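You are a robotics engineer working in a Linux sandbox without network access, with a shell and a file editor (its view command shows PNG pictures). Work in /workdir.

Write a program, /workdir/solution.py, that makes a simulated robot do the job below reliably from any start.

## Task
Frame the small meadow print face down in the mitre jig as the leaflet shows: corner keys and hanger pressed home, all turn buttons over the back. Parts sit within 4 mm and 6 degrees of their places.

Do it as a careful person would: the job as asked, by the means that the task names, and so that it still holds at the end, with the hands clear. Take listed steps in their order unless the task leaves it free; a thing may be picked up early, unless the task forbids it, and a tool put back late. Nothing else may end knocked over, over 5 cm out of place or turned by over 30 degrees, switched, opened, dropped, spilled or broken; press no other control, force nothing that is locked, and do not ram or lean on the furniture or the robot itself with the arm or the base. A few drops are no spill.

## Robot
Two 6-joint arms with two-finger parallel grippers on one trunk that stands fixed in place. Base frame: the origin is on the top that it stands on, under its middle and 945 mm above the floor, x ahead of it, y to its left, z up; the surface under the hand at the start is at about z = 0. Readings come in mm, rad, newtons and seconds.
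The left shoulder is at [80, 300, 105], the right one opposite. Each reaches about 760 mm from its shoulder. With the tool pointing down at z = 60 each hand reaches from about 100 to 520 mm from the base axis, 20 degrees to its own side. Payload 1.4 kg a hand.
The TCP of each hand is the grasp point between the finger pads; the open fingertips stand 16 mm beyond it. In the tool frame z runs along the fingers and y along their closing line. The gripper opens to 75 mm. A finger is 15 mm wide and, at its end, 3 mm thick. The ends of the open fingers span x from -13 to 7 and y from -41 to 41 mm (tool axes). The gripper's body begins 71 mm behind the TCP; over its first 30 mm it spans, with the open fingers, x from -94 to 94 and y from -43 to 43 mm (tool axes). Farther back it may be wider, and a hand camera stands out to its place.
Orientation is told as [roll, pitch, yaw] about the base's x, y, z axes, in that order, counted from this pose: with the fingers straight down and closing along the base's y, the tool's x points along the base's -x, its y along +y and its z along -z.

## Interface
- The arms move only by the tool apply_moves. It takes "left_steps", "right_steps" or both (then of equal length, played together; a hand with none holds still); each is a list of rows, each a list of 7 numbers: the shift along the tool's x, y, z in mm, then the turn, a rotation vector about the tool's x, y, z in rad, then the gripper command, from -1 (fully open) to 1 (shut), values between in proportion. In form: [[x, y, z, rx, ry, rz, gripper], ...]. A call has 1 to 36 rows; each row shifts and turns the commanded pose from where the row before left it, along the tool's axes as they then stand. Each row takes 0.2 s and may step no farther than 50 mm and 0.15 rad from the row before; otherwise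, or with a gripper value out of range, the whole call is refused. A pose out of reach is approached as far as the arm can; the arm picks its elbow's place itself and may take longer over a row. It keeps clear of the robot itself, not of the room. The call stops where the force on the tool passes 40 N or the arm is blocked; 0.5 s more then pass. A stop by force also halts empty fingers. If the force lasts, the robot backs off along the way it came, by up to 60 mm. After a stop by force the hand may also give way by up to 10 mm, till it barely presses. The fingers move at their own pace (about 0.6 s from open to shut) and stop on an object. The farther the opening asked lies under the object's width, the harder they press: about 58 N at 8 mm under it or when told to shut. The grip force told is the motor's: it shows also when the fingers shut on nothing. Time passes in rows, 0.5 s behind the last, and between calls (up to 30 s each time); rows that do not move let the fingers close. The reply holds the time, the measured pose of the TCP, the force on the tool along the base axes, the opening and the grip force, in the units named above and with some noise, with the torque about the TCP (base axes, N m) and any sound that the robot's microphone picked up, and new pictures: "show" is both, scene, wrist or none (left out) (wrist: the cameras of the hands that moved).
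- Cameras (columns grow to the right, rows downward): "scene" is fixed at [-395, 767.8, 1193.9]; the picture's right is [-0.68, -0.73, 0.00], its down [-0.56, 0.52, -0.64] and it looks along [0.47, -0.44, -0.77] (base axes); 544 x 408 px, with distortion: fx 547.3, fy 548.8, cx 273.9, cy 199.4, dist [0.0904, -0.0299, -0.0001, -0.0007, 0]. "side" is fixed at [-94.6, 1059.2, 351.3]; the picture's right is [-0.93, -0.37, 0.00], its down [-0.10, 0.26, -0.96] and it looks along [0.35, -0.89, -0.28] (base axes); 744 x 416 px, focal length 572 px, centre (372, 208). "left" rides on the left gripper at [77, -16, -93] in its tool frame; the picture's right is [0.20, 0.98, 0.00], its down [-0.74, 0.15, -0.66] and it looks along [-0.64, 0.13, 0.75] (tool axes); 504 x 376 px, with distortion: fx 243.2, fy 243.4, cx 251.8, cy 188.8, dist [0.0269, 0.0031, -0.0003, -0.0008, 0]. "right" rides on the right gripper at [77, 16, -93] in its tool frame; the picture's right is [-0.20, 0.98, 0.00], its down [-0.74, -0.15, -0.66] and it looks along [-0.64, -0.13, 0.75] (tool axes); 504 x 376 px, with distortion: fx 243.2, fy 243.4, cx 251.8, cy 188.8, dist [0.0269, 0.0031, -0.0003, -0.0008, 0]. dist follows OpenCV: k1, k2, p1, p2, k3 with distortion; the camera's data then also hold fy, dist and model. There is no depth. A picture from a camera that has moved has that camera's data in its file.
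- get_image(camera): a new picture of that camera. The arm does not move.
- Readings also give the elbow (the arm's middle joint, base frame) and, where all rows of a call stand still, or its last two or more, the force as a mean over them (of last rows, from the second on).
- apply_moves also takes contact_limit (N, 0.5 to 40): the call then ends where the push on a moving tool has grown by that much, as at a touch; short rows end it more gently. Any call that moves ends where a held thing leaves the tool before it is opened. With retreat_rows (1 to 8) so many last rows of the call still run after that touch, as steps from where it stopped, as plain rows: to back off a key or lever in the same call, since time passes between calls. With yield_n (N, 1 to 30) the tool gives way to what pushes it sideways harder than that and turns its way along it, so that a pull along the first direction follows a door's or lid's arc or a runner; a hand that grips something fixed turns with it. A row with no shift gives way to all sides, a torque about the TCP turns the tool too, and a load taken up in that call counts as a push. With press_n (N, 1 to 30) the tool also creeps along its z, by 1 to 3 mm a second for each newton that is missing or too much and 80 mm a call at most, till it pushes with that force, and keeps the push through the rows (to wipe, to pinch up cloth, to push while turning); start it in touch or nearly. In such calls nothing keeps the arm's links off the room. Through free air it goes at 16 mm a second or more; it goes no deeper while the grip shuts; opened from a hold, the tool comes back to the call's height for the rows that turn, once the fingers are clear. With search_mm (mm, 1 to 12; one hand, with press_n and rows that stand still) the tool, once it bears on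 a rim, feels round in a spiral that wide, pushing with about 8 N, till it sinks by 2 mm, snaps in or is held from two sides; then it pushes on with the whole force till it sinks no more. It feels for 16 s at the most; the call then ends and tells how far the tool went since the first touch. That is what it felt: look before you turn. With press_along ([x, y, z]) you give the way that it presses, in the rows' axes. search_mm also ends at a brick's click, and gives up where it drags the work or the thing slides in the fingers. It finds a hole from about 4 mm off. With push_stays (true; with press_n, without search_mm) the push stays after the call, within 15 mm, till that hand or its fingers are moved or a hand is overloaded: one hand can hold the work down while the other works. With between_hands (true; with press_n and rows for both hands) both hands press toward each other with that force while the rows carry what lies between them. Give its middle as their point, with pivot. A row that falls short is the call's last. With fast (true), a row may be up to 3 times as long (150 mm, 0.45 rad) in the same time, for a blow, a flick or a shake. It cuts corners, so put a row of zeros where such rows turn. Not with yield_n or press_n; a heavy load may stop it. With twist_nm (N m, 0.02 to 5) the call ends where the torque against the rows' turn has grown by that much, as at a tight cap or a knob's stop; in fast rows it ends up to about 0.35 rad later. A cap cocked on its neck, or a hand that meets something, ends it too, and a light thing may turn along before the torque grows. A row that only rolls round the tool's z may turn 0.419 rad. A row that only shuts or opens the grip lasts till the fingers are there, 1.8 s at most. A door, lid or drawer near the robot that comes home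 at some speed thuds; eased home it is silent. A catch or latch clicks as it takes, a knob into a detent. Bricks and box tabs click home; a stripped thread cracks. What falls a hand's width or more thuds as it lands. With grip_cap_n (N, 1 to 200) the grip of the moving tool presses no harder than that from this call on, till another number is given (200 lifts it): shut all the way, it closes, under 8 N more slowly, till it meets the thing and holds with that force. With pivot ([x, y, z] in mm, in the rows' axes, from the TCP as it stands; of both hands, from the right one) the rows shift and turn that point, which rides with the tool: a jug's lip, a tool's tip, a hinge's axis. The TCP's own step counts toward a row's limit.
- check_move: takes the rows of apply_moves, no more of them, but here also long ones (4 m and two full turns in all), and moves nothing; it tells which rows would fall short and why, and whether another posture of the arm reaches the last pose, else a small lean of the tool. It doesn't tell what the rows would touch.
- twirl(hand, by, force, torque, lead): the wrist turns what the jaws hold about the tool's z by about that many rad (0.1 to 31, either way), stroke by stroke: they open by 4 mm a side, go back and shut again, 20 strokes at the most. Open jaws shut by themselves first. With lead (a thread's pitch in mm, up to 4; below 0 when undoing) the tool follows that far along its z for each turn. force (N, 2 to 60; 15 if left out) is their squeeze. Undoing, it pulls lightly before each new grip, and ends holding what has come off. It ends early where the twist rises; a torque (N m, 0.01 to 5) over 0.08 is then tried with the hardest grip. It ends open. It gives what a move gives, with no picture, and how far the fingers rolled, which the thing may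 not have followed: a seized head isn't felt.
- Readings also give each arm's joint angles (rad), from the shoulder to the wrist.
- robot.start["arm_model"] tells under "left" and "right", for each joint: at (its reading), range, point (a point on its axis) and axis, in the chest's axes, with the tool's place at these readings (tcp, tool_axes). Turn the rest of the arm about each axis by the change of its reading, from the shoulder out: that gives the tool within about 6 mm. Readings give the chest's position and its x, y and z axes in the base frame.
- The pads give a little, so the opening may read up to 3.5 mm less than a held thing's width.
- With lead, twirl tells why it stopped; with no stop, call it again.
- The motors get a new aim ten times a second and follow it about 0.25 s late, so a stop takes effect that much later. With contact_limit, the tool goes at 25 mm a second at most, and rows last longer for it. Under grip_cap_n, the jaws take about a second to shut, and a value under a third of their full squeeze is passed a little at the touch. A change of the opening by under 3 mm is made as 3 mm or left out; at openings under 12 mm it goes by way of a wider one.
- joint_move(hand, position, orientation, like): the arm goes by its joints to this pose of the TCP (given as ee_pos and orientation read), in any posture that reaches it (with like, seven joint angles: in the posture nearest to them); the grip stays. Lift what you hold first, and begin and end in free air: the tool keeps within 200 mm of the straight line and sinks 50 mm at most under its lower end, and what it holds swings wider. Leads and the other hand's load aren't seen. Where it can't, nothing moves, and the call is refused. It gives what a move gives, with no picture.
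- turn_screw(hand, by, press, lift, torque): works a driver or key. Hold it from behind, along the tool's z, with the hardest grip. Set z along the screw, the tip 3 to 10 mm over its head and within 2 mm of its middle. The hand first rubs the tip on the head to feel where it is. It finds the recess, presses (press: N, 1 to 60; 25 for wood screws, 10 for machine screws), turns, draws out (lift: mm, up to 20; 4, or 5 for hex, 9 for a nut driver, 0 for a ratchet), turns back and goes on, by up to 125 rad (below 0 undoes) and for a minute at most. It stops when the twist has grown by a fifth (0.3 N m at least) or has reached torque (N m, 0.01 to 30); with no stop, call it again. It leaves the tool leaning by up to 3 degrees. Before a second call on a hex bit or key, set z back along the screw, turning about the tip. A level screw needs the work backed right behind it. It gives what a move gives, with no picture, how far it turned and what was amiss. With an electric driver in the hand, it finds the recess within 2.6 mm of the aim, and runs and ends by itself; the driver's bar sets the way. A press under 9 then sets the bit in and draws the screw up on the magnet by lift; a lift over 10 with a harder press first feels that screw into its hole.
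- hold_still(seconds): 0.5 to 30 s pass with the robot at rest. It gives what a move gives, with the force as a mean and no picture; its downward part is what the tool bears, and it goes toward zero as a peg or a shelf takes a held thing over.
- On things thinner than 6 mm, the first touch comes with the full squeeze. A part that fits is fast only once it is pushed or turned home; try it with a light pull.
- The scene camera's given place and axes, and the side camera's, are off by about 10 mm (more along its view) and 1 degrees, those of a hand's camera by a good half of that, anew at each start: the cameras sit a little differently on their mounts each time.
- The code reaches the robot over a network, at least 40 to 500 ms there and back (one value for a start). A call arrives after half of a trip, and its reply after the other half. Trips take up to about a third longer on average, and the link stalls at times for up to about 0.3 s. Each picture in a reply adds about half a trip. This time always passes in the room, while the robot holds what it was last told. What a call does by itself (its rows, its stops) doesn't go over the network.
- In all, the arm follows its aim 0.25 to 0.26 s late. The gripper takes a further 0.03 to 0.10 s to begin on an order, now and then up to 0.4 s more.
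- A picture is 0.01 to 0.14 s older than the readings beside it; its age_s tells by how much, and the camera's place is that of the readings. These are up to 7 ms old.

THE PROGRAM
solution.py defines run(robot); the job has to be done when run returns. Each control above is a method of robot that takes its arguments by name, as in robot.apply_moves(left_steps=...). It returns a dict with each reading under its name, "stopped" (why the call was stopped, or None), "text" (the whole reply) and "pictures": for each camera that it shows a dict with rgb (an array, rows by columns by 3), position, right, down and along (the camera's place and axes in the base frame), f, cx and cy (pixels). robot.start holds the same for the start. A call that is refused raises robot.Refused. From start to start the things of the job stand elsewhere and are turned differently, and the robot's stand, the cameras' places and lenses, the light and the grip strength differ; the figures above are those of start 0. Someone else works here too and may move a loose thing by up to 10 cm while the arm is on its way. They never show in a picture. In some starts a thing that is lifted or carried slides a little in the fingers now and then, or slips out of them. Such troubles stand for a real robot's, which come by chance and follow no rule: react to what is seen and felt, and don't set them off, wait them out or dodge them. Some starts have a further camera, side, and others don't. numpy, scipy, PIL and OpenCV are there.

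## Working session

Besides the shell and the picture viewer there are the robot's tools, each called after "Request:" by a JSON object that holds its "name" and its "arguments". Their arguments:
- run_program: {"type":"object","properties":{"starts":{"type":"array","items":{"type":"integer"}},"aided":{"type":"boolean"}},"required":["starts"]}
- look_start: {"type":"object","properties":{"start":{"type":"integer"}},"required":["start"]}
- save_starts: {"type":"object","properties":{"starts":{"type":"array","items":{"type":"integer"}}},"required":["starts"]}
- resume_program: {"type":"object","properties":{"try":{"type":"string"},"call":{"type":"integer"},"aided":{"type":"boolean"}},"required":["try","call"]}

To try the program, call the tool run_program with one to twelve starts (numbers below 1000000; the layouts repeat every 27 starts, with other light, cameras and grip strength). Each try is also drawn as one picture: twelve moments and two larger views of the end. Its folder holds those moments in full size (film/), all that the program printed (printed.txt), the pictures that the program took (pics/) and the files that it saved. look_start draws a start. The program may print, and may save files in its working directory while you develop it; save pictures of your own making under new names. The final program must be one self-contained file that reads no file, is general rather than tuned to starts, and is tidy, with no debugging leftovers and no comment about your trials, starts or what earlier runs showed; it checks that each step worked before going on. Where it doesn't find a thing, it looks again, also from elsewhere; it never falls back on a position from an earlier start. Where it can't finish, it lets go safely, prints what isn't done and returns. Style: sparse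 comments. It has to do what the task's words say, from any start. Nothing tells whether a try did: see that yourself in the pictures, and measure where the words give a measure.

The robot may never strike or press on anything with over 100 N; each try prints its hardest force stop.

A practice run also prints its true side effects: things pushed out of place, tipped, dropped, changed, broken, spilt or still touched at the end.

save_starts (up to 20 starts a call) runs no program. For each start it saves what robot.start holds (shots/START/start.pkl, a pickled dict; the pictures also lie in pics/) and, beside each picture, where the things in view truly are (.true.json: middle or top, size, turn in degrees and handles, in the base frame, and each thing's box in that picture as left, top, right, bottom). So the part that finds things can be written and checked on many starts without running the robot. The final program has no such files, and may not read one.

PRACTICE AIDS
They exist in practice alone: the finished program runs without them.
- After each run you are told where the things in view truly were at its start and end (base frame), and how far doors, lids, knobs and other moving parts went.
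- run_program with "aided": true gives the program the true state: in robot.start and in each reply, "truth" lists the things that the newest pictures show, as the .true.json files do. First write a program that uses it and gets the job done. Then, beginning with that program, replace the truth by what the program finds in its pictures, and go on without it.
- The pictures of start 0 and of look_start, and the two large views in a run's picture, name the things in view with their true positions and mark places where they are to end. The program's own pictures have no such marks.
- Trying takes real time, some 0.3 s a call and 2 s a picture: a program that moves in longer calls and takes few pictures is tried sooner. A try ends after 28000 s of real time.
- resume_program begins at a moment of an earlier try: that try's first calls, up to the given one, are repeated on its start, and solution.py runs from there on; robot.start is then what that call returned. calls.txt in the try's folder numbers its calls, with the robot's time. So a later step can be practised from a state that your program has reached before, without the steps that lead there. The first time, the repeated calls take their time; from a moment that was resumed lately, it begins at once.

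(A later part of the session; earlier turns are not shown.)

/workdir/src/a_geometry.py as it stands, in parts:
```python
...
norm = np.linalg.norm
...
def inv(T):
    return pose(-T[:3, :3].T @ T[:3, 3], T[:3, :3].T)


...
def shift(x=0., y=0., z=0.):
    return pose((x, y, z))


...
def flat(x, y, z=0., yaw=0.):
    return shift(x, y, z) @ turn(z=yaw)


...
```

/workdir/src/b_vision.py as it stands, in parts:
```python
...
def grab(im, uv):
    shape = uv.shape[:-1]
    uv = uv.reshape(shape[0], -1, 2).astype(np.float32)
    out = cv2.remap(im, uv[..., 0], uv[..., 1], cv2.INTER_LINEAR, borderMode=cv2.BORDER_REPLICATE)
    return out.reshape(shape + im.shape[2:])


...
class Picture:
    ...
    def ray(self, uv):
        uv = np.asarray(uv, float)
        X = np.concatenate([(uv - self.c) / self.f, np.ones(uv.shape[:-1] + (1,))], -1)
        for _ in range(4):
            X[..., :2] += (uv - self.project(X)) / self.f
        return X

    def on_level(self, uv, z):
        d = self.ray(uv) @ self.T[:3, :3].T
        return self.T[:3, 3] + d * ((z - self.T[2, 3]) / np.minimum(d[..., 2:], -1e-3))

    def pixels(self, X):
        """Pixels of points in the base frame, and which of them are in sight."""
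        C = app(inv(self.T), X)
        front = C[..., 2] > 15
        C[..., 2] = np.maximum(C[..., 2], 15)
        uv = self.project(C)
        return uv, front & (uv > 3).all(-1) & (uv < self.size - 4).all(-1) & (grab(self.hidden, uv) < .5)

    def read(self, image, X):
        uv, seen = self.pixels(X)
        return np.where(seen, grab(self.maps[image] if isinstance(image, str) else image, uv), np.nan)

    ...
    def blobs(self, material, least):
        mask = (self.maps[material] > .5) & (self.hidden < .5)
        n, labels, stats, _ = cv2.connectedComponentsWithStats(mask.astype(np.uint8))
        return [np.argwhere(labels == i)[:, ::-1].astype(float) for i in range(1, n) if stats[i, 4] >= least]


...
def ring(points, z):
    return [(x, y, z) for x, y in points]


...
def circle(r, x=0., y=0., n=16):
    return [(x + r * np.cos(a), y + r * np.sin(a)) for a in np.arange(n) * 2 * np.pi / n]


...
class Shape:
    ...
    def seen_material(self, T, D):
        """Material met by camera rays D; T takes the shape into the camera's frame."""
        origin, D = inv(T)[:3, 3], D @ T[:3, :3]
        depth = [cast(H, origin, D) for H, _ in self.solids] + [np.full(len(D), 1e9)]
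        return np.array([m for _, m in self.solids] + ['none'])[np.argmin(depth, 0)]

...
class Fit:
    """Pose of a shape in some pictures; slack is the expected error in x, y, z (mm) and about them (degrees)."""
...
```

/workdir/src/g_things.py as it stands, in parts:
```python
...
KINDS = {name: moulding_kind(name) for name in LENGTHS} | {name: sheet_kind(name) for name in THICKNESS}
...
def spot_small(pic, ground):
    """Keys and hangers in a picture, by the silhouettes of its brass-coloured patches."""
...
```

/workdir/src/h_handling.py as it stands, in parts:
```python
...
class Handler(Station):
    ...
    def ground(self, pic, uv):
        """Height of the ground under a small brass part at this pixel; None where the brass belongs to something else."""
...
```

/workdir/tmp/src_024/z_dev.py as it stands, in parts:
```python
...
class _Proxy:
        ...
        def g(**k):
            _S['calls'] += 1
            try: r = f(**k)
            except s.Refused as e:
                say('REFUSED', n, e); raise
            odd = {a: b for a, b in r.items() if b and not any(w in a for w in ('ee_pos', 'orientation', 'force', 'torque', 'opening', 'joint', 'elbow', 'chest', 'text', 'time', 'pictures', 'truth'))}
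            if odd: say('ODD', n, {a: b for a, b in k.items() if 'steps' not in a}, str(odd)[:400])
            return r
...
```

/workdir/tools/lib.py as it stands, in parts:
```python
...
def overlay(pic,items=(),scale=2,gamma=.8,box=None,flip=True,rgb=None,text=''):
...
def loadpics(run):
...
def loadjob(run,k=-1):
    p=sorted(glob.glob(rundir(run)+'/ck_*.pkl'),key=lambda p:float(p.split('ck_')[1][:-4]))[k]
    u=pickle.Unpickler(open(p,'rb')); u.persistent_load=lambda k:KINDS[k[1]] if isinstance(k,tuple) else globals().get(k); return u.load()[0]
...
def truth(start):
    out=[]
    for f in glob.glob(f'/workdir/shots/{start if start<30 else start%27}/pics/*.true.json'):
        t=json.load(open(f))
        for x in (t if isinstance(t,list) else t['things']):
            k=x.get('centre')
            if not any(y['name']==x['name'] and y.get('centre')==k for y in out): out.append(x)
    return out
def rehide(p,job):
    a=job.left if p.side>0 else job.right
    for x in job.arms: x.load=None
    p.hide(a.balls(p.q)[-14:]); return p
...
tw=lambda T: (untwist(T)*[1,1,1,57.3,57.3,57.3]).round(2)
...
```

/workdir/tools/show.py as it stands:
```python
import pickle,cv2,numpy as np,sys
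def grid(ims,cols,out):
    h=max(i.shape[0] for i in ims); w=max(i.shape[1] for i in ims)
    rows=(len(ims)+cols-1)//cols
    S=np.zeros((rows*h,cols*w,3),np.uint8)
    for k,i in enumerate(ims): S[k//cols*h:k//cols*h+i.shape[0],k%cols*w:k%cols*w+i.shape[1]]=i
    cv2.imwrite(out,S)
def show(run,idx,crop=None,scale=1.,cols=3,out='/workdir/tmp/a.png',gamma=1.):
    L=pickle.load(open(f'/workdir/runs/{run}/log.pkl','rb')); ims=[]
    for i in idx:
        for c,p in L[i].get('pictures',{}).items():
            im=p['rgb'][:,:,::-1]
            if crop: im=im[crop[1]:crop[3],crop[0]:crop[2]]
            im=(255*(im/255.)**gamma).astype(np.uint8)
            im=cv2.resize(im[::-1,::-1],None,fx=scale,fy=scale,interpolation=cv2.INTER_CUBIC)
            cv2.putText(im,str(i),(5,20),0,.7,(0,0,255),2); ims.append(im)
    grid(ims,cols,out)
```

```bash
cd /workdir && cat > tmp/v.py <<'E'
exec(open('tools/lib.py').read())
P=loadpics('028_start1'); job=loadjob('028_start1')
ims=[overlay(P[i],scale=2,text=i,gamma=.7) for i in (73,74,75,77)]
grid(ims,2,'tmp/a.png'); print(tw(job.jig))
E
rm -f tmp/a.png; python3 tmp/v.py; cat runs/028_start1/printed.txt | tail -40 | cut -c1-200
```

```text
[300.16 -84.8   12.     0.     0.    -0.1 ]
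<run_path>.Failed: the glazing does not lie flat in the frame
```

View /workdir/tmp/a.png

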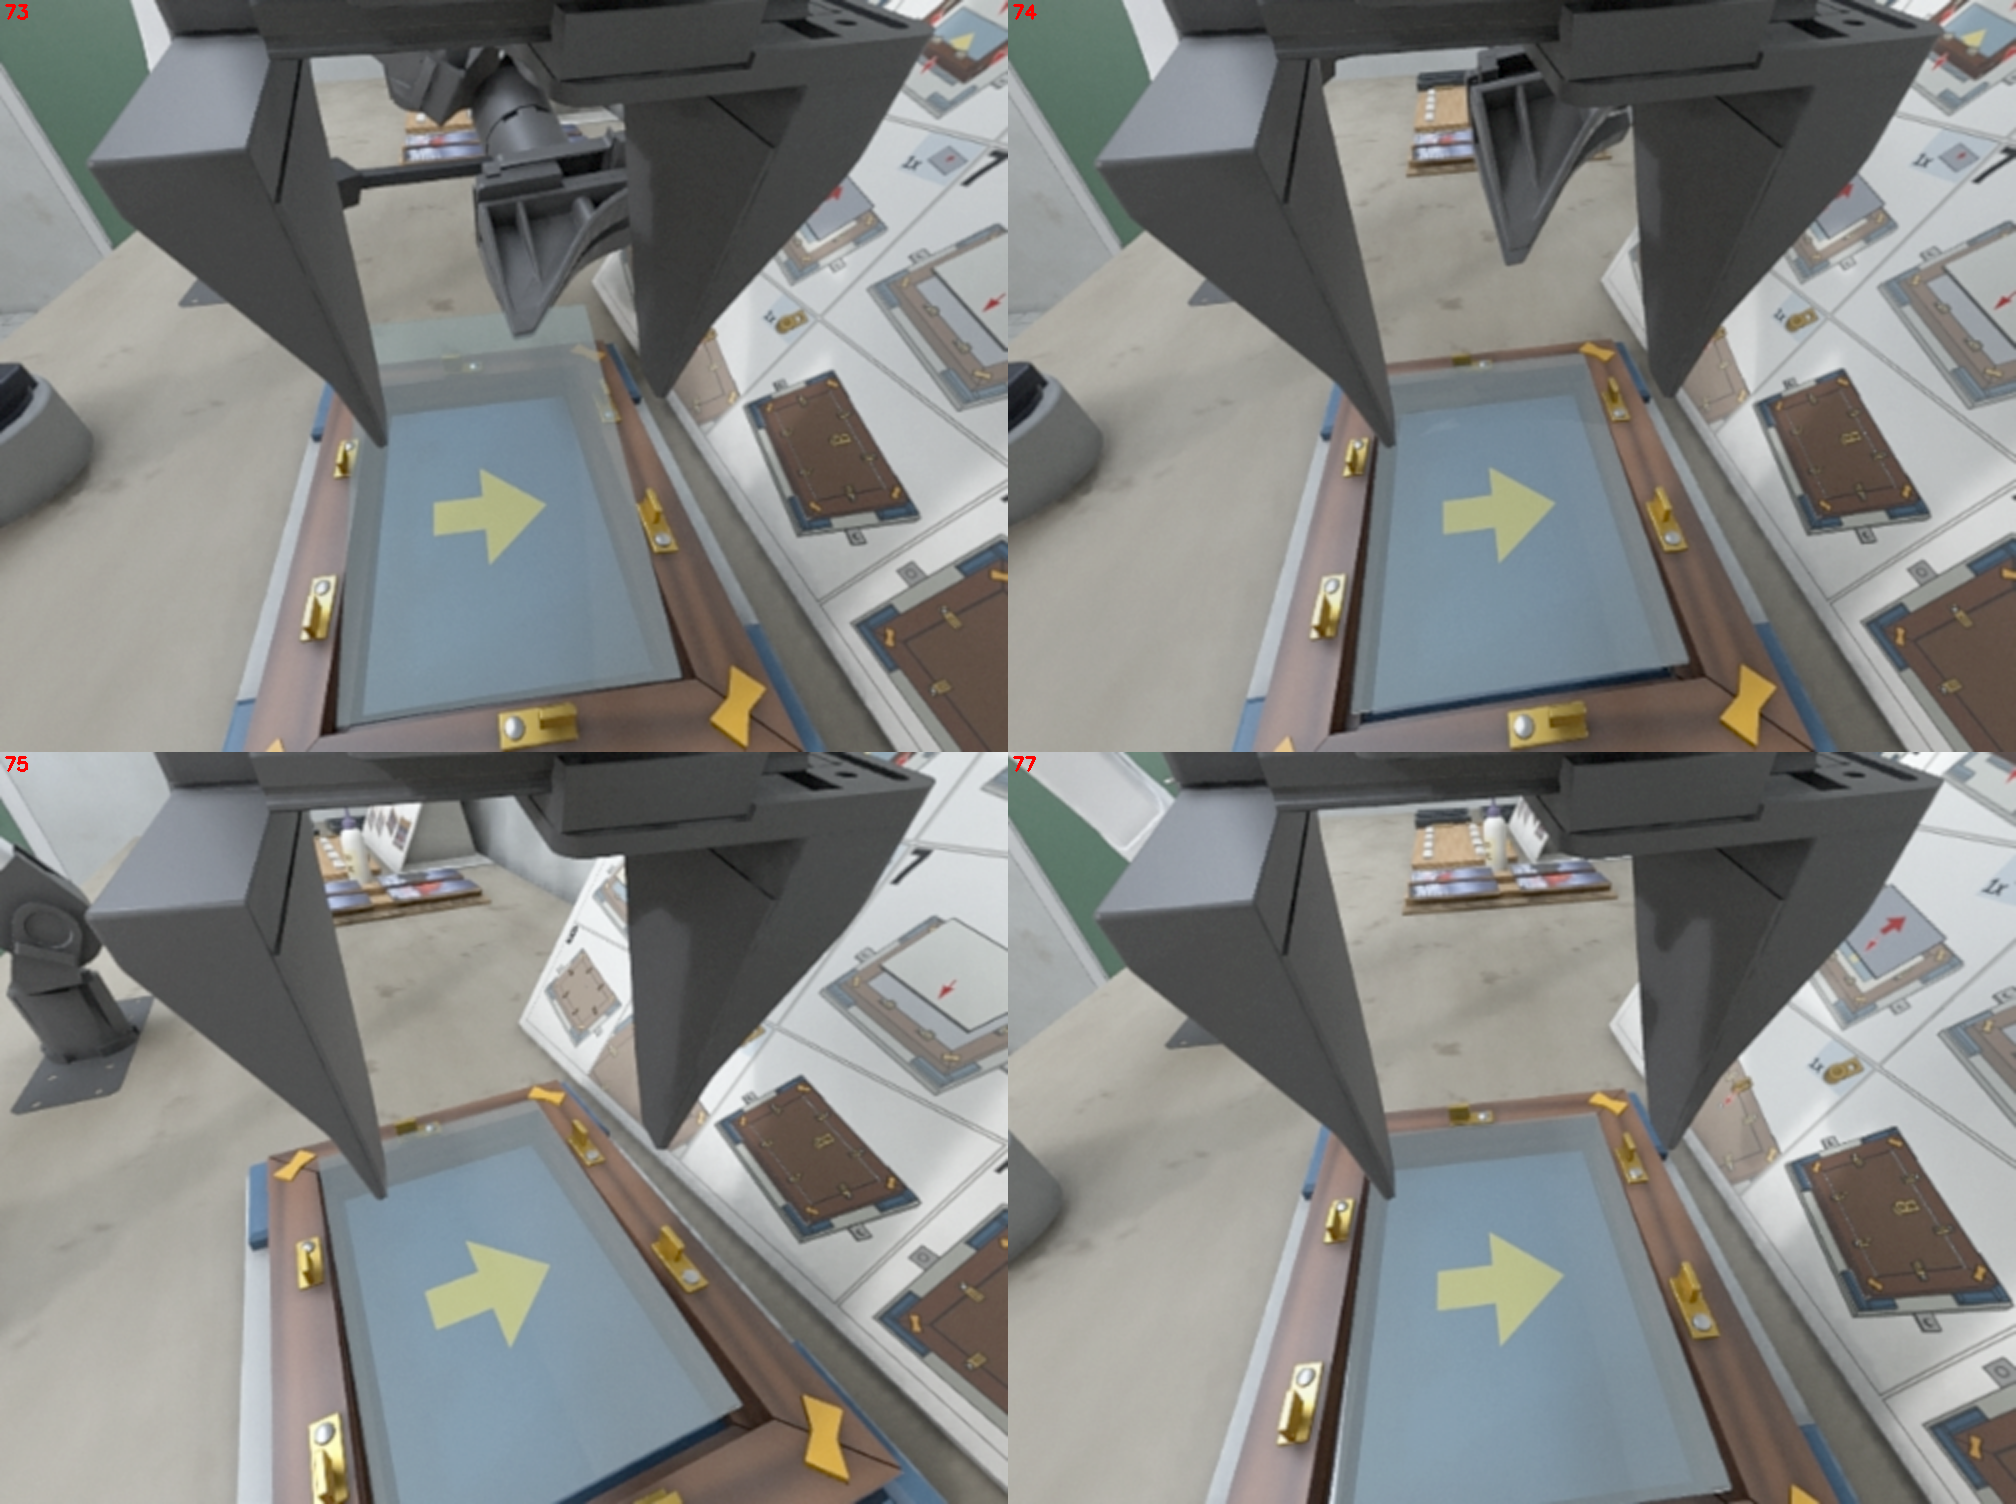

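```bash
cd /workdir && cat > tmp/v.py <<'E'
exec(open('tools/lib.py').read())
for s in (7,8):
    run=f'028_start{s}'
    P=loadpics(run); job=loadjob(run)
    T=[x for x in truth(s) if 'key' in x['name'] or 'hanger' in x['name']]
    print(s,tw(job.jig),tw(job.rack),[(x['name'],x['centre']) for x in T])
    n=len(P)
    for i in range(n-19,n+1):
        p=rehide(P[i],job)
        f=spot_small(p,job.ground)
        vis=[(k,int(norm(np.array(x['centre'])-p.T[:3,3]))) for k,x in enumerate(T) if p.pixels(np.array([x['centre']],float))[1][0]]
        print(i,p.side,p.T[:3,3].round(),vis,[(t.kind.name,t.T[:2,3].round().tolist(),round(t.score,1)) for t in f])
E
python3 tmp/v.py
```

```text
7 [299.54 114.91  12.     0.     0.     0.09] [ 504.61 -223.87    0.      0.      0.     -3.16] [('dovetail key', [375.0, -236.0, 8.0]), ('dovetail key', [258.0, -115.0, 8.0]), ('dovetail key', [103.0, -151.0, 8.0]), ('dovetail key', [337.0, -305.0, 8.0]), ('press-on hanger', [306.0, -352.0, 5.0])]
44 -1 [174. -63. 302.] [(0, 396), (1, 310), (2, 315), (3, 414), (4, 435)] [('key', [103.0, -152.0], 4.4)]
45 -1 [ 366. -430.  283.] [(3, 303), (4, 294)] []
46 1 [115. 191. 265.] [(0, 562), (1, 424), (2, 427), (3, 600), (4, 631)] []
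47 -1 [ 328. -460.  334.] [(0, 398), (3, 361), (4, 347)] [('hanger', [296.0, -353.0], 9.4), ('key', [336.0, -306.0], 3.9)]
48 -1 [186.  10. 299.] [(0, 424), (2, 342)] [('key', [103.0, -152.0], 4.7)]
49 1 [252. 134. 310.] [] []
50 -1 [ 337. -375.  292.] [] []
51 -1 [ 377. -135.  332.] [(0, 339), (1, 345), (3, 367), (4, 398)] [('key', [257.0, -115.0], 5.3), ('hanger', [296.0, -352.0], 7.7)]
52 -1 [ 348. -519.  264.] [] []
53 -1 [ 278. -479.  251.] [] []
54 -1 [ 194. -275.  281.] [(1, 323), (2, 313)] [('key', [259.0, -115.0], 4.2), ('key', [104.0, -152.0], 4.3)]
55 -1 [190. -71. 223.] [] []
56 1 [188. 320. 287.] [] []
57 -1 [ 287. -427.  278.] [(3, 300), (4, 283)] [('hanger', [296.0, -354.0], 9.2), ('key', [337.0, -307.0], 4.7)]
58 1 [123. 144. 261.] [] []
59 -1 [  96. -390.  269.] [] []
60 1 [284. 517. 321.] [] []
61 -1 [333. -14. 276.] [(1, 295), (4, 433)] [('key', [258.0, -115.0], 5.0)]
62 1 [248. 480. 274.] [] []
63 -1 [  30. -292.  218.] [(0, 407), (1, 356), (2, 262)] [('key', [105.0, -153.0], 5.4), ('key', [259.0, -117.0], 4.1)]
8 [300.25 -84.72  12.     0.     0.    -0.08] [ 420.13 -425.33    0.      0.      0.     -2.98] [('dovetail key', [216.0, -312.0, 8.0]), ('dovetail key', [165.0, -196.0, 8.0]), ('dovetail key', [488.0, -579.0, 8.0]), ('press-on hanger', [389.0, -273.0, 5.0])]
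41 -1 [ 172. -273.  274.] [(0, 272), (2, 514), (3, 345)] [('key', [216.0, -312.0], 5.3), ('hanger', [391.0, -274.0], 5.8)]
42 -1 [ 227. -147.  251.] [(0, 293), (1, 255), (3, 320)] [('hanger', [398.0, -273.0], 7.8), ('key', [216.0, -311.0], 4.2)]
43 -1 [ 170. -434.  298.] [] []
44 -1 [ 272. -142.  266.] [(1, 284)] [('key', [166.0, -194.0], 6.7)]
45 -1 [ 132. -477.  251.] [(2, 443), (3, 410)] []
46 -1 [ 120. -156.  258.] [(0, 310), (2, 613), (3, 387)] [('key', [146.0, -254.0], 5.3), ('hanger', [376.0, -271.0], 6.0), ('key', [216.0, -312.0], 4.3)]
47 -1 [ 249. -146.  250.] [(1, 260)] []
48 -1 [ 259. -514.  293.] [] []
49 -1 [ 305. -201.  280.] [(0, 306), (3, 296)] [('hanger', [398.0, -274.0], 9.4), ('key', [216.0, -312.0], 4.9)]
50 -1 [ 158. -453.  225.] [(2, 414)] []
51 1 [243. 143. 290.] [] []
52 -1 [ 409. -366.  325.] [(0, 374), (2, 390)] [('key', [217.0, -312.0], 4.5)]
53 1 [ 68.  95. 266.] [(0, 503), (1, 400), (3, 553)] []
54 -1 [208. -81. 276.] [] []
55 -1 [ 330. -152.  276.] [(0, 332), (3, 302)] [('hanger', [398.0, -273.0], 9.2), ('key', [217.0, -311.0], 5.3)]
56 1 [380. 368. 304.] [] []
57 -1 [ 269. -522.  286.] [] []
58 -1 [149. -97. 249.] [] []
59 1 [218. 485. 269.] [] []
60 1 [359. 192. 257.] [] []
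```

```bash
cd /workdir && cat > tmp/v.py <<'E'
exec(open('tools/lib.py').read())
ims=[]
for s,i,X in (7,47,(375,-236,8)),(7,51,(375,-236,8)),(7,45,(337,-305,8)),(8,45,(488,-579,8)),(8,50,(488,-579,8)),(8,52,(488,-579,8)):
    P=loadpics(f'028_start{s}'); job=loadjob(f'028_start{s}'); p=rehide(P[i],job)
    im=overlay(p,[(np.array(ring(circle(25,n=60),0)),shift(*X))],scale=1.3,text=f'{s} {i}',gamma=.7); ims.append(im)
grid(ims,3,'tmp/a.png')
E
rm -f tmp/a.png; python3 tmp/v.py
```

```text
(no output)
```

View /workdir/tmp/a.png

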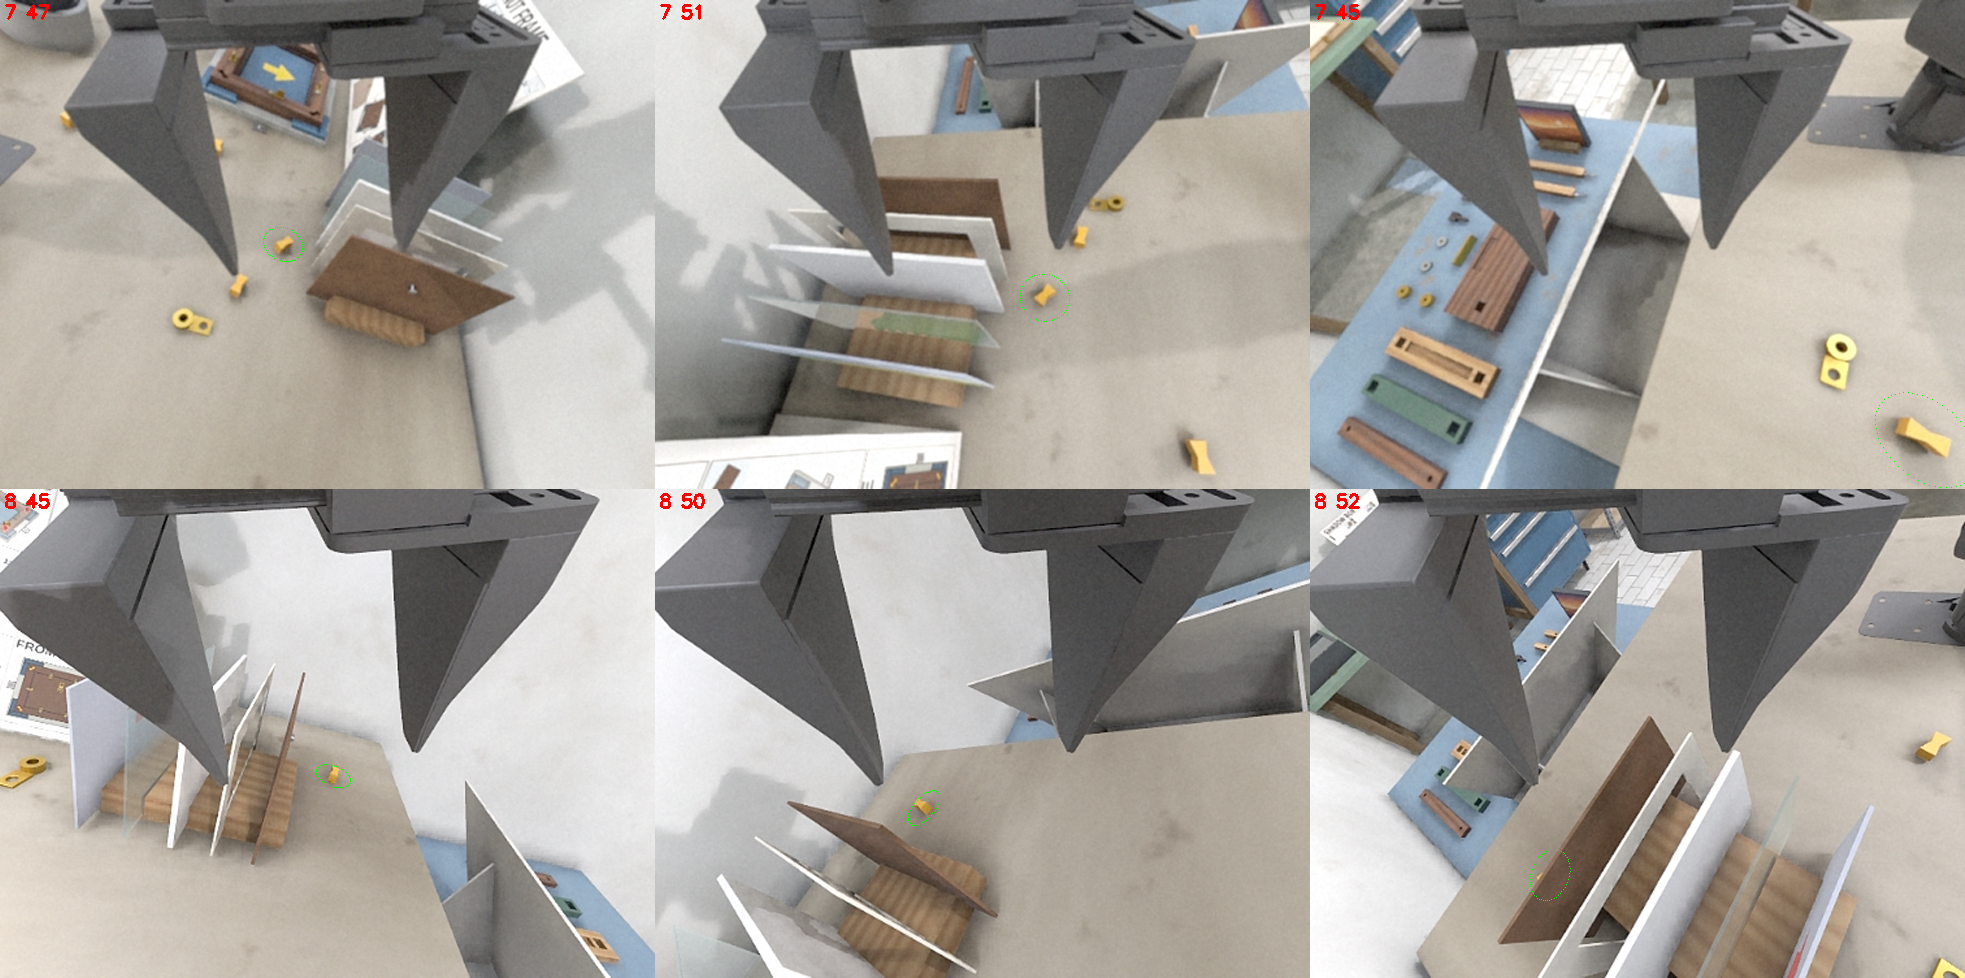

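```bash
cd /workdir && cat > tmp/v.py <<'E'
exec(open('tools/lib.py').read())
def dbg(pic, ground):
    for blob in pic.blobs('brass', 20):
        level = ground(pic, blob.mean(0))
        middle = pic.on_level(blob.mean(0), (level or 0) + 7)
        distance = norm(middle - pic.T[:3, 3]); d=pic.ray(blob.mean(0))
        if abs(middle[1])>700 or middle[0]>640: continue
        print('  blob',len(blob),level,middle.round(),int(distance),int(len(blob) * (distance / pic.f[0]) ** 2),int(len(blob) * (distance / pic.f[0]) ** 2/norm(d)**3),end=' ')
        if level is None: print(); continue
        r = int(30 * pic.f[0] / distance)
        uv = (blob.mean(0).round() + np.stack(np.meshgrid(*[np.arange(-r, r + 1, 1 + r // 25)] * 2), -1)).reshape(-1, 2)
        uv = uv[(uv >= 0).all(1) & (uv < pic.size).all(1)]
        uv = uv[grab(pic.hidden, uv) < .5]
        D, brass = pic.ray(uv), grab(pic.maps['brass'], uv)
        guesses = []
        for kind in KINDS['key'], KINDS['hanger']:
            for yaw in range(0, 360 // len(kind.turns), 12):
                T = flat(middle[0], middle[1], level, yaw) @ shift(-np.mean(kind.extent[:2]) * .7)
                inside = kind.shape.seen_material(inv(pic.T) @ T, D) != 'none'
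                guesses.append((np.minimum(inside, brass).sum() / np.maximum(inside, brass).sum(), kind, T))
        print([(kind.name[0],round(overlap,2),round(f.share,2),f.count) for overlap, kind, T in sorted(guesses, key=lambda g: -g[0])[:3] for f in [Fit([pic], kind.shape, T, [4, 4, .5, .5, .5, 12], (5, 3, 2, 2))]])
for s,i in (7,47),(7,51),(7,45),(8,45),(8,50),(8,47),(8,42),(8,46):
    P=loadpics(f'028_start{s}'); job=loadjob(f'028_start{s}'); p=rehide(P[i],job); print(s,i); dbg(p,job.ground)
E
python3 tmp/v.py
```

```text
7 47
  blob 411 0.0 [ 305. -355.    7.] 344 825 595 [('h', np.float32(0.77), 0.96, 95), ('h', np.float32(0.72), 0.95, 94), ('h', np.float32(0.68), 0.81, 76)]
  blob 87 0.0 [ 338. -308.    7.] 361 191 166 [('k', np.float32(0.69), 1.0, 15), ('k', np.float32(0.68), 0.93, 14), ('k', np.float32(0.64), 0.93, 14)]
  blob 90 0.0 [ 375. -237.    7.] 398 241 235 [('k', np.float32(0.71), 0.87, 13), ('k', np.float32(0.7), 0.77, 10), ('k', np.float32(0.68), 0.81, 13)]
7 51
  blob 356 0.0 [ 256. -114.    7.] 347 725 280 [('k', np.float32(0.74), 0.97, 30), ('k', np.float32(0.72), 0.97, 29), ('k', np.float32(0.69), 0.97, 30)]
  blob 919 None [ 495. -197.    7.] 351 1916 1660 
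  blob 131 0.0 [ 375. -238.    7.] 340 257 233 [('k', np.float32(0.7), 0.93, 13), ('k', np.float32(0.68), 0.93, 13), ('k', np.float32(0.65), 0.86, 12)]
  blob 109 0.0 [ 336. -306.    7.] 369 251 218 [('k', np.float32(0.77), 1.0, 14), ('k', np.float32(0.72), 1.0, 14), ('k', np.float32(0.71), 1.0, 14)]
  blob 191 0.0 [ 302. -350.    7.] 396 507 397 [('h', np.float32(0.68), 0.92, 70), ('h', np.float32(0.67), 0.82, 72), ('h', np.float32(0.64), 0.83, 73)]
7 45
  blob 590 0.0 [ 336. -304.    7.] 304 926 300 [('k', np.float32(0.73), 0.91, 32), ('k', np.float32(0.69), 0.94, 33), ('h', np.float32(0.63), 0.27, 28)]
  blob 827 0.0 [ 306. -354.    7.] 292 1194 635 [('h', np.float32(0.74), 0.6, 59), ('h', np.float32(0.72), 0.96, 97), ('h', np.float32(0.7), 0.6, 58)]
8 45
  blob 454 0.0 [ 385. -275.    7.] 405 1261 485 [('h', np.float32(0.62), 0.69, 60), ('h', np.float32(0.61), 0.75, 54), ('h', np.float32(0.6), 0.72, 63)]
  blob 78 0.0 [ 492. -579.    7.] 446 263 255 [('k', np.float32(0.7), 1.0, 10), ('k', np.float32(0.66), 0.91, 10), ('k', np.float32(0.63), 1.0, 10)]
8 50
  blob 90 0.0 [ 491. -580.    7.] 417 264 232 [('k', np.float32(0.74), 0.92, 12), ('k', np.float32(0.7), 0.93, 13), ('k', np.float32(0.7), 0.92, 12)]
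8 47
  blob 69 None [287.  37.   7.] 306 109 50 
  blob 659 None [ 226. -132.    7.] 244 664 296 
  blob 346 None [225. -41.   7.] 265 412 273 
  blob 917 0.0 [ 158. -196.    7.] 263 1079 410 [('h', np.float32(0.56), 0.3, 36), ('h', np.float32(0.55), 0.27, 30), ('h', np.float32(0.54), 0.28, 33)]
8 42
  blob 2316 None [301. -81.   7.] 263 2720 1589 
  blob 134 None [392. -28.   7.] 317 228 115 
  blob 595 None [ 228. -130.    7.] 244 601 309 
  blob 262 None [ 393. -108.    7.] 297 392 307 
  blob 69 None [591. -68.   7.] 445 231 127 
  blob 375 0.0 [ 167. -199.    7.] 256 416 151 [('k', np.float32(0.66), 0.63, 12), ('k', np.float32(0.66), 0.5, 9), ('k', np.float32(0.62), 0.0, 0)]
  blob 30 None [ 306. -185.    7.] 259 34 30 
  blob 207 None [ 323. -187.    7.] 265 246 230 
  blob 305 0.0 [ 388. -270.    7.] 316 517 503 [('h', np.float32(0.66), 0.51, 46), ('h', np.float32(0.66), 0.6, 53), ('h', np.float32(0.65), 0.68, 63)]
  blob 312 0.0 [ 214. -312.    7.] 294 457 236 [('k', np.float32(0.78), 0.94, 17), ('k', np.float32(0.76), 0.94, 17), ('k', np.float32(0.73), 0.94, 17)]
  blob 318 None [ 431. -365.    7.] 385 800 656 
8 46
  blob 228 0.0 [ 170. -201.    7.] 260 260 119 [('k', np.float32(0.54), 0.0, 0), ('k', np.float32(0.52), 0.0, 0), ('k', np.float32(0.52), 0.0, 0)]
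  blob 240 None [ 332. -186.    7.] 330 442 252 
  blob 391 0.0 [ 146. -254.    7.] 271 485 265 [('k', np.float32(0.8), 1.0, 28), ('k', np.float32(0.73), 1.0, 28), ('k', np.float32(0.65), 1.0, 28)]
  blob 246 0.0 [ 383. -270.    7.] 381 604 480 [('h', np.float32(0.7), 0.72, 58), ('h', np.float32(0.65), 0.72, 65), ('h', np.float32(0.64), 0.65, 59)]
  blob 214 0.0 [ 217. -313.    7.] 311 351 298 [('k', np.float32(0.77), 0.95, 20), ('k', np.float32(0.77), 0.95, 20), ('k', np.float32(0.73), 0.95, 20)]
  blob 147 None [ 407. -361.    7.] 433 466 433 
```

```bash
cd /workdir && cat > tmp/v.py <<'E'
exec(open('tools/lib.py').read())
print(sorted(set(x['name'] for s in (7,8,1,3) for x in truth(s))))
ims=[]
for s,i in (7,45),(7,51),(7,50),(7,52),(7,53),(7,59):
    P=loadpics(f'028_start{s}'); job=loadjob(f'028_start{s}'); p=P[i]
    G=np.array([(x,y,0) for x in range(0,651,5) for y in (-400,-450,-500,-550,-600)]+[(x,y,0) for x in range(0,651,100) for y in range(-600,-400,5)],float)
    im=overlay(p,[(G,np.eye(4))],scale=1.3,text=f'{s} {i}',gamma=.7); ims.append(im); print(p.T[:3,3])
grid(ims,3,'tmp/a.png')
E
rm -f tmp/a.png; python3 tmp/v.py
```

```text
['acrylic glazing', 'dovetail key', 'first turn button', 'foam filler sheet', 'fourth turn button', 'hardboard back', 'long walnut moulding', 'press-on hanger', 'second turn button', 'short walnut moulding', 'sixth turn button', 'small meadow print', 'third turn button', 'window mount']
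[ 365.64 -430.13  282.86]
[ 376.8  -134.95  331.75]
[ 337.32 -375.29  291.6 ]
[ 348.29 -519.09  264.02]
[ 278.33 -478.72  250.88]
[  96.19 -389.81  268.93]
```

View /workdir/tmp/a.png

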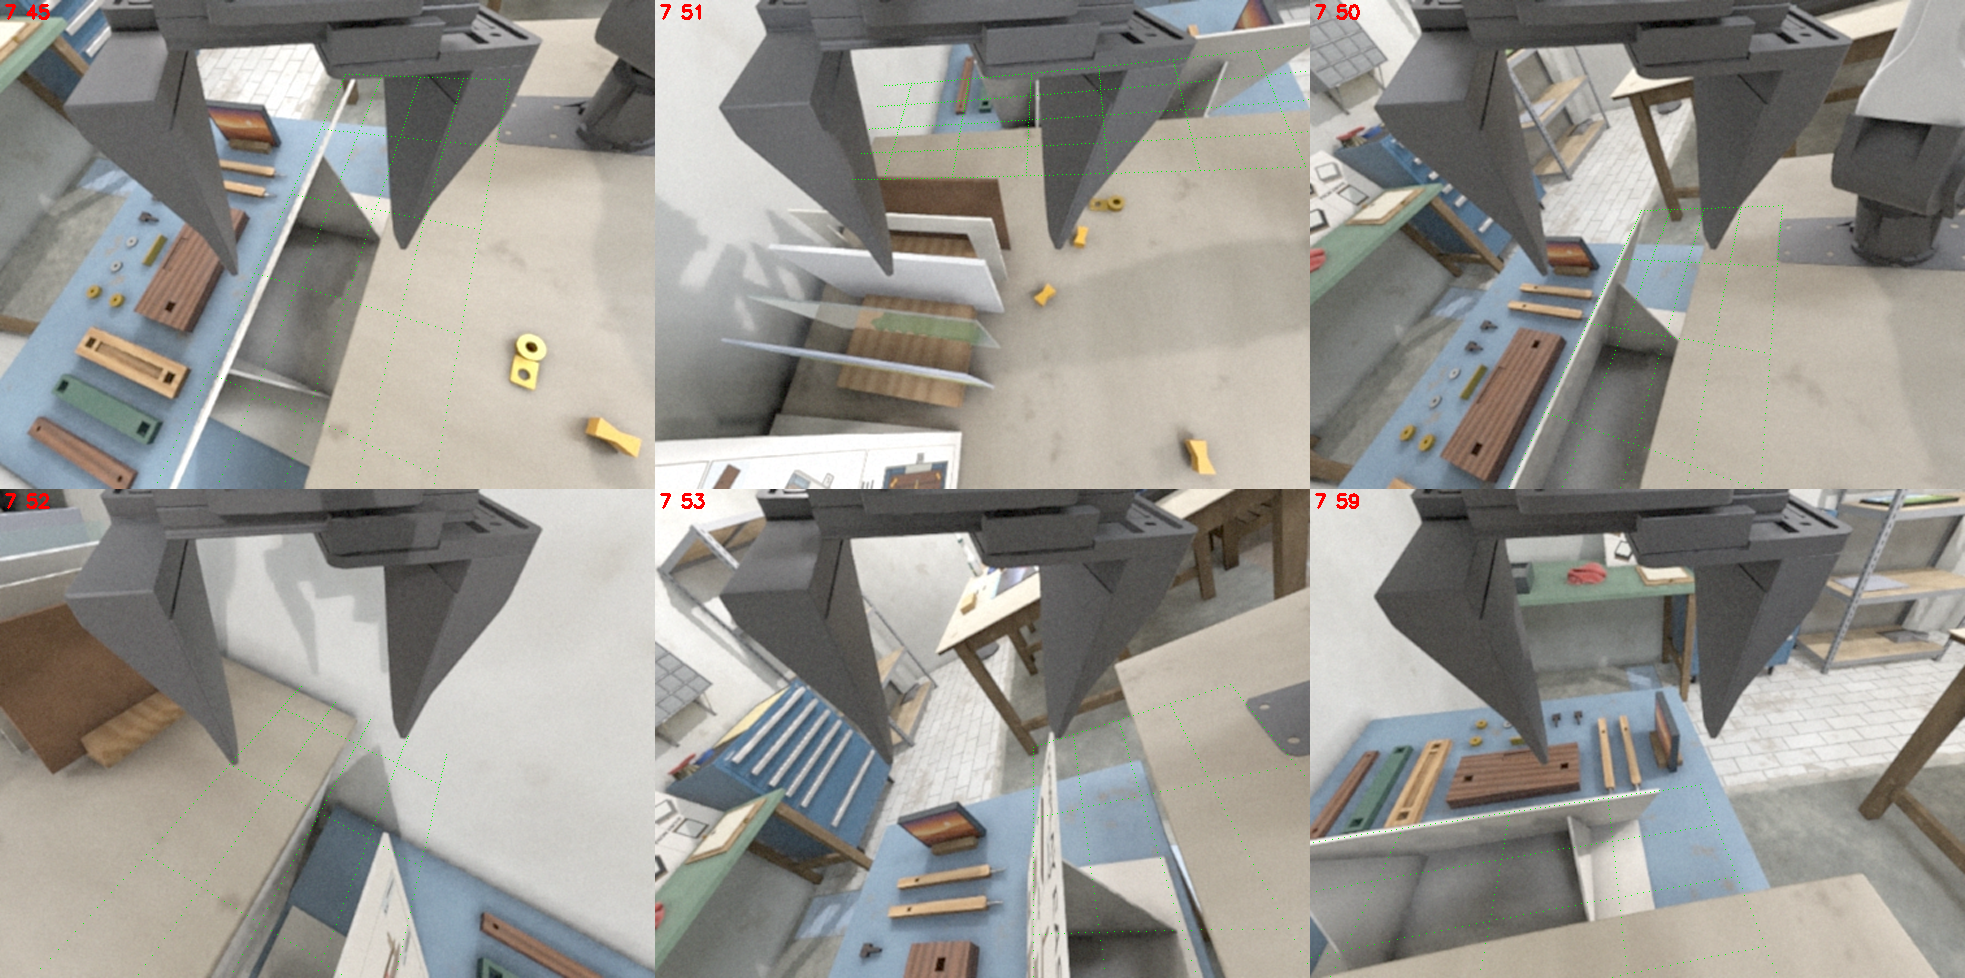

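```bash
cd /workdir && sed -n 75,204p runs/028_start1/log.txt | grep -v anchor | cut -c1-170
```

```text
[255 p48] plan key [ 262.39 -473.29    0.  ] 4.96 right 1 [374.93  15.17  28.  ] -45.1 True
[258 p49] refit 1.0 34 [-0.44  0.79 -0.32  0.15 -0.08 -1.36]
[261 p50] refit 0.95 36 [-0.28  0.4  -0.45  0.13 -0.06  0.32]
[265 p50] grip 18.8 [ 0.26  0.42  0.4   0.14  0.06 -0.38]
[269 p51] hold 1.0 19 [-0.23  0.07 -0.2   0.01  0.16  0.  ]
[269 p51] slot 1.0 53 [ 0.09 -0.58 -0.    0.    0.   -0.05]
[271 p51] offset [-1.17 -0.   -0.4  -0.02  0.21  0.04] [-4.6 -5.3 -1.8]
[273 p52] hold 0.95 18 [ 0.03  0.05  0.02 -0.01  0.11 -0.01]
[273 p52] slot 0.91 39 [0.86 1.12 0.08 0.   0.   0.01]
[292 p52] dip 18 [0.43 0.53 0.  ] 4.09
[293 p52] dipped [0.84 0.79 0.  ] -0.58 [ 1.73 10.93  1.67 -3.62  1.36 -3.11] [-2.  -2.4 -0.3]
[294 p52] offset [-0.94  1.11 -2.04  0.22  0.04  0.08] [5.  4.7 2.9]
[294 p52] offset [-0.94  1.11 -2.04  0.22  0.04  0.08] [5.  4.7 2.9]
[294 p52] offset [-0.94  1.11 -2.04  0.22  0.04  0.08] [5.  4.7 2.9]
[300 p52] push 12.0 [2.7 3.2 5.7] [376.64  16.06  36.48] False
[301 p52] push 24.0 [ 3.6  4.7 11.4] [376.7   16.31  35.63] False
[302 p52] ODD apply_moves {} {'heard': 'snap'}
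[302 p52] push 36.0 [ 2.9  3.4 15. ] [376.83  16.2   34.27] True
[305 p52] plan key [ 177.38 -503.05    0.  ] 5.45 right 0 [ 374.59 -185.03   28.  ] -135.1 True
[309 p53] refit 1.0 36 [-0.97  0.01 -0.31  0.12 -0.04 -0.32]
[312 p54] refit 0.92 35 [-0.43  0.9  -0.39  0.1  -0.06 -0.43]
[315 p54] grip 18.8 [-0.31 -0.52  0.33  0.26  0.22  0.02]
[319 p55] hold 1.0 18 [ 0.2  -0.01 -0.44 -0.01  0.25 -0.01]
[319 p55] slot 1.0 49 [ 0.29  0.62  0.02  0.    0.   -0.04]
[321 p55] offset [-0.01 -0.3  -1.33 -0.09  0.02  0.36] [-1.9  1.2  0.7]
[323 p56] hold 0.89 16 [-0.2   0.   -0.33 -0.01  0.25 -0.01]
[323 p56] slot 1.0 31 [-0.11  0.11  0.02  0.    0.    0.04]
[325 p56] dip 1 [-0.11 -0.19  0.  ] 2.56
[326 p56] dipped [ 0.58 -0.15  0.  ] -3.22 [ 1.43 17.55  0.4  -2.31 -0.01  1.02] [-0.2 -0.9  0. ]
[327 p56] offset [-0.8   0.2  -1.76 -0.01  0.01 -0.08] [ 3.6  1.7 -0.2]
[327 p56] offset [-0.8   0.2  -1.76 -0.01  0.01 -0.08] [ 3.6  1.7 -0.2]
[327 p56] offset [-0.8   0.2  -1.76 -0.01  0.01 -0.08] [ 3.6  1.7 -0.2]
[333 p56] push 12.0 [2.3 1.2 8. ] [ 374.93 -184.85   35.48] False
[334 p56] ODD apply_moves {} {'heard': 'snap'}
[334 p56] push 24.0 [ 3.9  0.5 14.4] [ 374.53 -184.31   33.6 ] True
[337 p56] plan key [ 286.17 -313.01    0.  ] 4.4 right 5 [225.73  15.42  28.  ] -135.1 True
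[340 p57] refit 1.0 36 [ 1.46  0.68 -0.23 -0.1   0.07 -0.4 ]
[343 p58] refit 1.0 37 [ 0.07 -0.68 -0.59 -0.2   0.07 -0.4 ]
[346 p58] grip 18.8 [ 0.02  0.01  0.49 -0.04  0.17  0.03]
[350 p59] hold 1.0 18 [-0.89  0.03 -0.26 -0.    0.29 -0.01]
[350 p59] slot 1.0 57 [ 0.42 -0.25  0.01  0.    0.    0.04]
[352 p59] offset [-0.08  1.15 -0.98  0.6  -0.11  0.04] [-0.5 -1.   0.6]
[354 p60] hold 0.94 17 [-0.1  -0.01 -0.24 -0.01  0.2  -0.01]
[354 p60] slot 0.93 27 [ 0.2  -0.02  0.02  0.    0.    0.09]
[373 p60] dip 18 [-0.14  0.28  0.  ] 3.6
[374 p60] dipped [ 0.43 -0.08 -0.  ] -1.62 [ 2.36 15.61  0.78  0.02 -4.32  0.78] [-0.4 -2.8  0.2]
[375 p60] offset [-0.59 -0.19  3.81  0.2   0.09 -0.58] [0.6 1.3 6.8]
[376 p60] offset [-1.53 -0.66 -1.23 -0.13  0.54  0.28] [-0.6 -3.8 -0.5]
[376 p60] offset [-1.53 -0.66 -1.23 -0.13  0.54  0.28] [-0.6 -3.8 -0.5]
[385 p60] push 12.0 [1.  2.5 1.4] [224.97  16.18  35.58] False
[386 p60] push 24.0 [0.7 5.5 8.3] [225.7   16.31  34.85] False
[387 p60] ODD apply_moves {} {'heard': 'snap'}
[387 p60] push 36.0 [ 1.   4.6 13.1] [226.5   15.84  33.08] True
[390 p60] plan key [ 217.88 -247.23    0.  ] 5.11 right 5 [ 225.39 -184.78   28.  ] 134.9 True
[393 p61] refit 0.97 35 [ 1.05 -0.93 -0.01  0.01  0.07 -0.04]
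[396 p62] refit 0.89 32 [-0.3  -0.69 -1.06 -0.1   0.05 -0.11]
[399 p62] grip 18.8 [ 0.26  0.05 -0.09 -0.11  0.08  0.1 ]
[403 p63] hold 1.0 18 [-0.16  0.02 -0.29 -0.    0.2  -0.01]
[403 p63] slot 1.0 49 [-0.11  0.27 -0.01  0.    0.    0.02]
[407 p63] offset [-0.32  0.12  0.04  0.07 -0.05 -0.13] [-1.5  0.3  0.8]
[409 p64] hold 0.94 17 [-0.34 -0.02 -0.19 -0.01  0.16 -0.01]
[409 p64] slot 1.0 33 [-0.02 -0.23  0.03  0.    0.    0.01]
[416 p64] dip 6 [ 0.01 -0.09  0.  ] 3.96
[417 p64] dipped [ 0.21 -0.21  0.  ] -1.35 [ 1.33 37.35 -6.94  6.53 -2.16  1.43] [-1.6 -1.2  4.1]
[418 p64] offset [ 0.25  0.02  4.49 -0.2   0.1  -0.06] [2.6 2.8 7.3]
[419 p64] offset [ 0.64 -0.12  4.49 -0.17 -0.18 -0.11] [1.8 1.5 9.1]
[419 p64] offset [ 0.64 -0.12  4.49 -0.17 -0.18 -0.11] [1.8 1.5 9.1]
[421 p64] offset [ 0.32 -0.4  -0.1  -0.18 -0.12 -0.16] [ 1.  -1.  -1.2]
[423 p65] hold 1.0 17 [-0.1   0.02 -0.19 -0.    0.18 -0.01]
[423 p65] slot 1.0 33 [0.   0.13 0.01 0.   0.   0.11]
[428 p65] dip 4 [-0.34  0.04  0.  ] 4.42
[429 p65] dipped [ 0.28 -0.08  0.  ] -1.34 [ 1.19 43.56 -9.71  8.07 -2.47 -0.68] [-1.1 -1.2  4.2]
[430 p65] offset [ 0.34 -0.26  4.55  0.03  0.05 -0.44] [4.5 3.5 8.1]
[431 p65] offset [ 0.72 -0.2   4.43  0.   -0.16 -0.04] [ 3.5  0.  10.4]
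[431 p65] offset [ 0.72 -0.2   4.43  0.   -0.16 -0.04] [ 3.5  0.  10.4]
[434 p65] offset [-0.01 -0.37 -1.61  0.   -0.04 -0.07] [ 0.4  0.1 -2.4]
[436 p66] hold 1.0 17 [-0.12 -0.01 -0.14  0.    0.12 -0.  ]
[436 p66] slot 1.0 31 [-0.02  0.17  0.02  0.    0.    0.05]
[444 p66] dip 7 [-0.09  0.21  0.  ] 2.53
[445 p66] dipped [0.71 0.1  0.  ] -1.71 [ 2.01 25.02 -1.68 -0.47 -3.05  4.07] [-2.  -1.2  6.4]
[446 p66] offset [ 0.07 -0.2   4.06  0.44  0.1  -0.22] [ 0.1  1.  11.3]
[447 p66] offset [ 0.76 -0.22  4.19 -0.05 -0.13  0.03] [ 1.8 -0.5  7.6]
[447 p66] offset [ 0.76 -0.22  4.19 -0.05 -0.13  0.03] [ 1.8 -0.5  7.6]
[449 p66] offset [ 0.6  -1.1  -0.93 -0.04  0.09  0.09] [ 0.3  1.5 -0.6]
[451 p67] hold 0.94 16 [-0.05  0.02 -0.11  0.    0.12 -0.01]
[451 p67] slot 1.0 35 [ 0.02 -0.07  0.02  0.    0.    0.1 ]
[459 p67] dip 7 [-0.25  0.06  0.  ] 3.8
[460 p67] dipped [-0.12  0.65  0.  ] -1.67 [ 4.04 32.54 -1.72  1.04 -3.02  2.16] [-2.7 -3.1  6.6]
[461 p67] offset [ 0.95 -0.19  4.13  0.13 -0.07 -0.12] [3.1 1.9 9.1]
[462 p67] offset [ 1.54 -0.2   4.13 -0.01 -0.32  0.16] [ 1.  -0.1  9.5]
[462 p67] offset [ 1.54 -0.2   4.13 -0.01 -0.32  0.16] [ 1.  -0.1  9.5]
[465 p67] offset [-0.64 -0.8   0.46 -0.36  0.17  0.06] [ 0.5  2.3 -1.6]
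[467 p68] hold 0.94 16 [ 0.03 -0.   -0.07  0.    0.05 -0.  ]
[467 p68] slot 0.97 39 [ 0.07 -0.02  0.02  0.    0.    0.08]
[471 p68] dip 3 [-0.1   0.03  0.  ] 3.66
[472 p68] dipped [0.47 0.02 0.  ] -1.75 [  1.17  43.89 -11.71   9.69  -2.91   3.36] [-1.5 -0.6  6.7]
[473 p68] offset [-0.04 -0.01  3.86  0.07 -0.05 -0.26] [2.5 1.5 7.8]
[474 p68] offset [ 0.26 -0.01  3.77 -0.05 -0.15  0.08] [ 2.7  0.8 10.2]
[474 p68] offset [ 0.26 -0.01  3.77 -0.05 -0.15  0.08] [ 2.7  0.8 10.2]
[477 p68] offset [ 0.1  -0.92 -0.16 -0.31  0.14 -0.08] [ 0.5 -0.3 -1.7]
[479 p69] hold 1.0 17 [-0.02  0.01 -0.1   0.01  0.11 -0.  ]
[479 p69] slot 1.0 39 [-0.05  0.01  0.03  0.    0.   -0.  ]
[482 p69] dip 2 [-0.46 -0.    0.  ] 2.69
[483 p69] dipped [1.48 0.43 0.  ] -7.06 [ 2.87 54.34 -2.14 -5.38 -4.04  2.08] [-0.5 -1.5  1.4]
[484 p69] offset [-0.11  0.03 -4.7   0.35 -0.01 -0.28] [2.8 2.9 1.3]
[484 p69] offset [-0.11  0.03 -4.7   0.35 -0.01 -0.28] [2.8 2.9 1.3]
[484 p69] offset [-0.11  0.03 -4.7   0.35 -0.01 -0.28] [2.8 2.9 1.3]
[489 p69] push 12.0 [2.4 1.3 8.1] [ 226.89 -183.7    35.1 ] False
[490 p69] ODD apply_moves {} {'heard': 'snap'}
[490 p69] push 24.0 [ 2.7  2.1 17.9] [ 226.98 -183.39   33.51] True
[494 p69] CHECKPOINT set_keys t 852.0
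```

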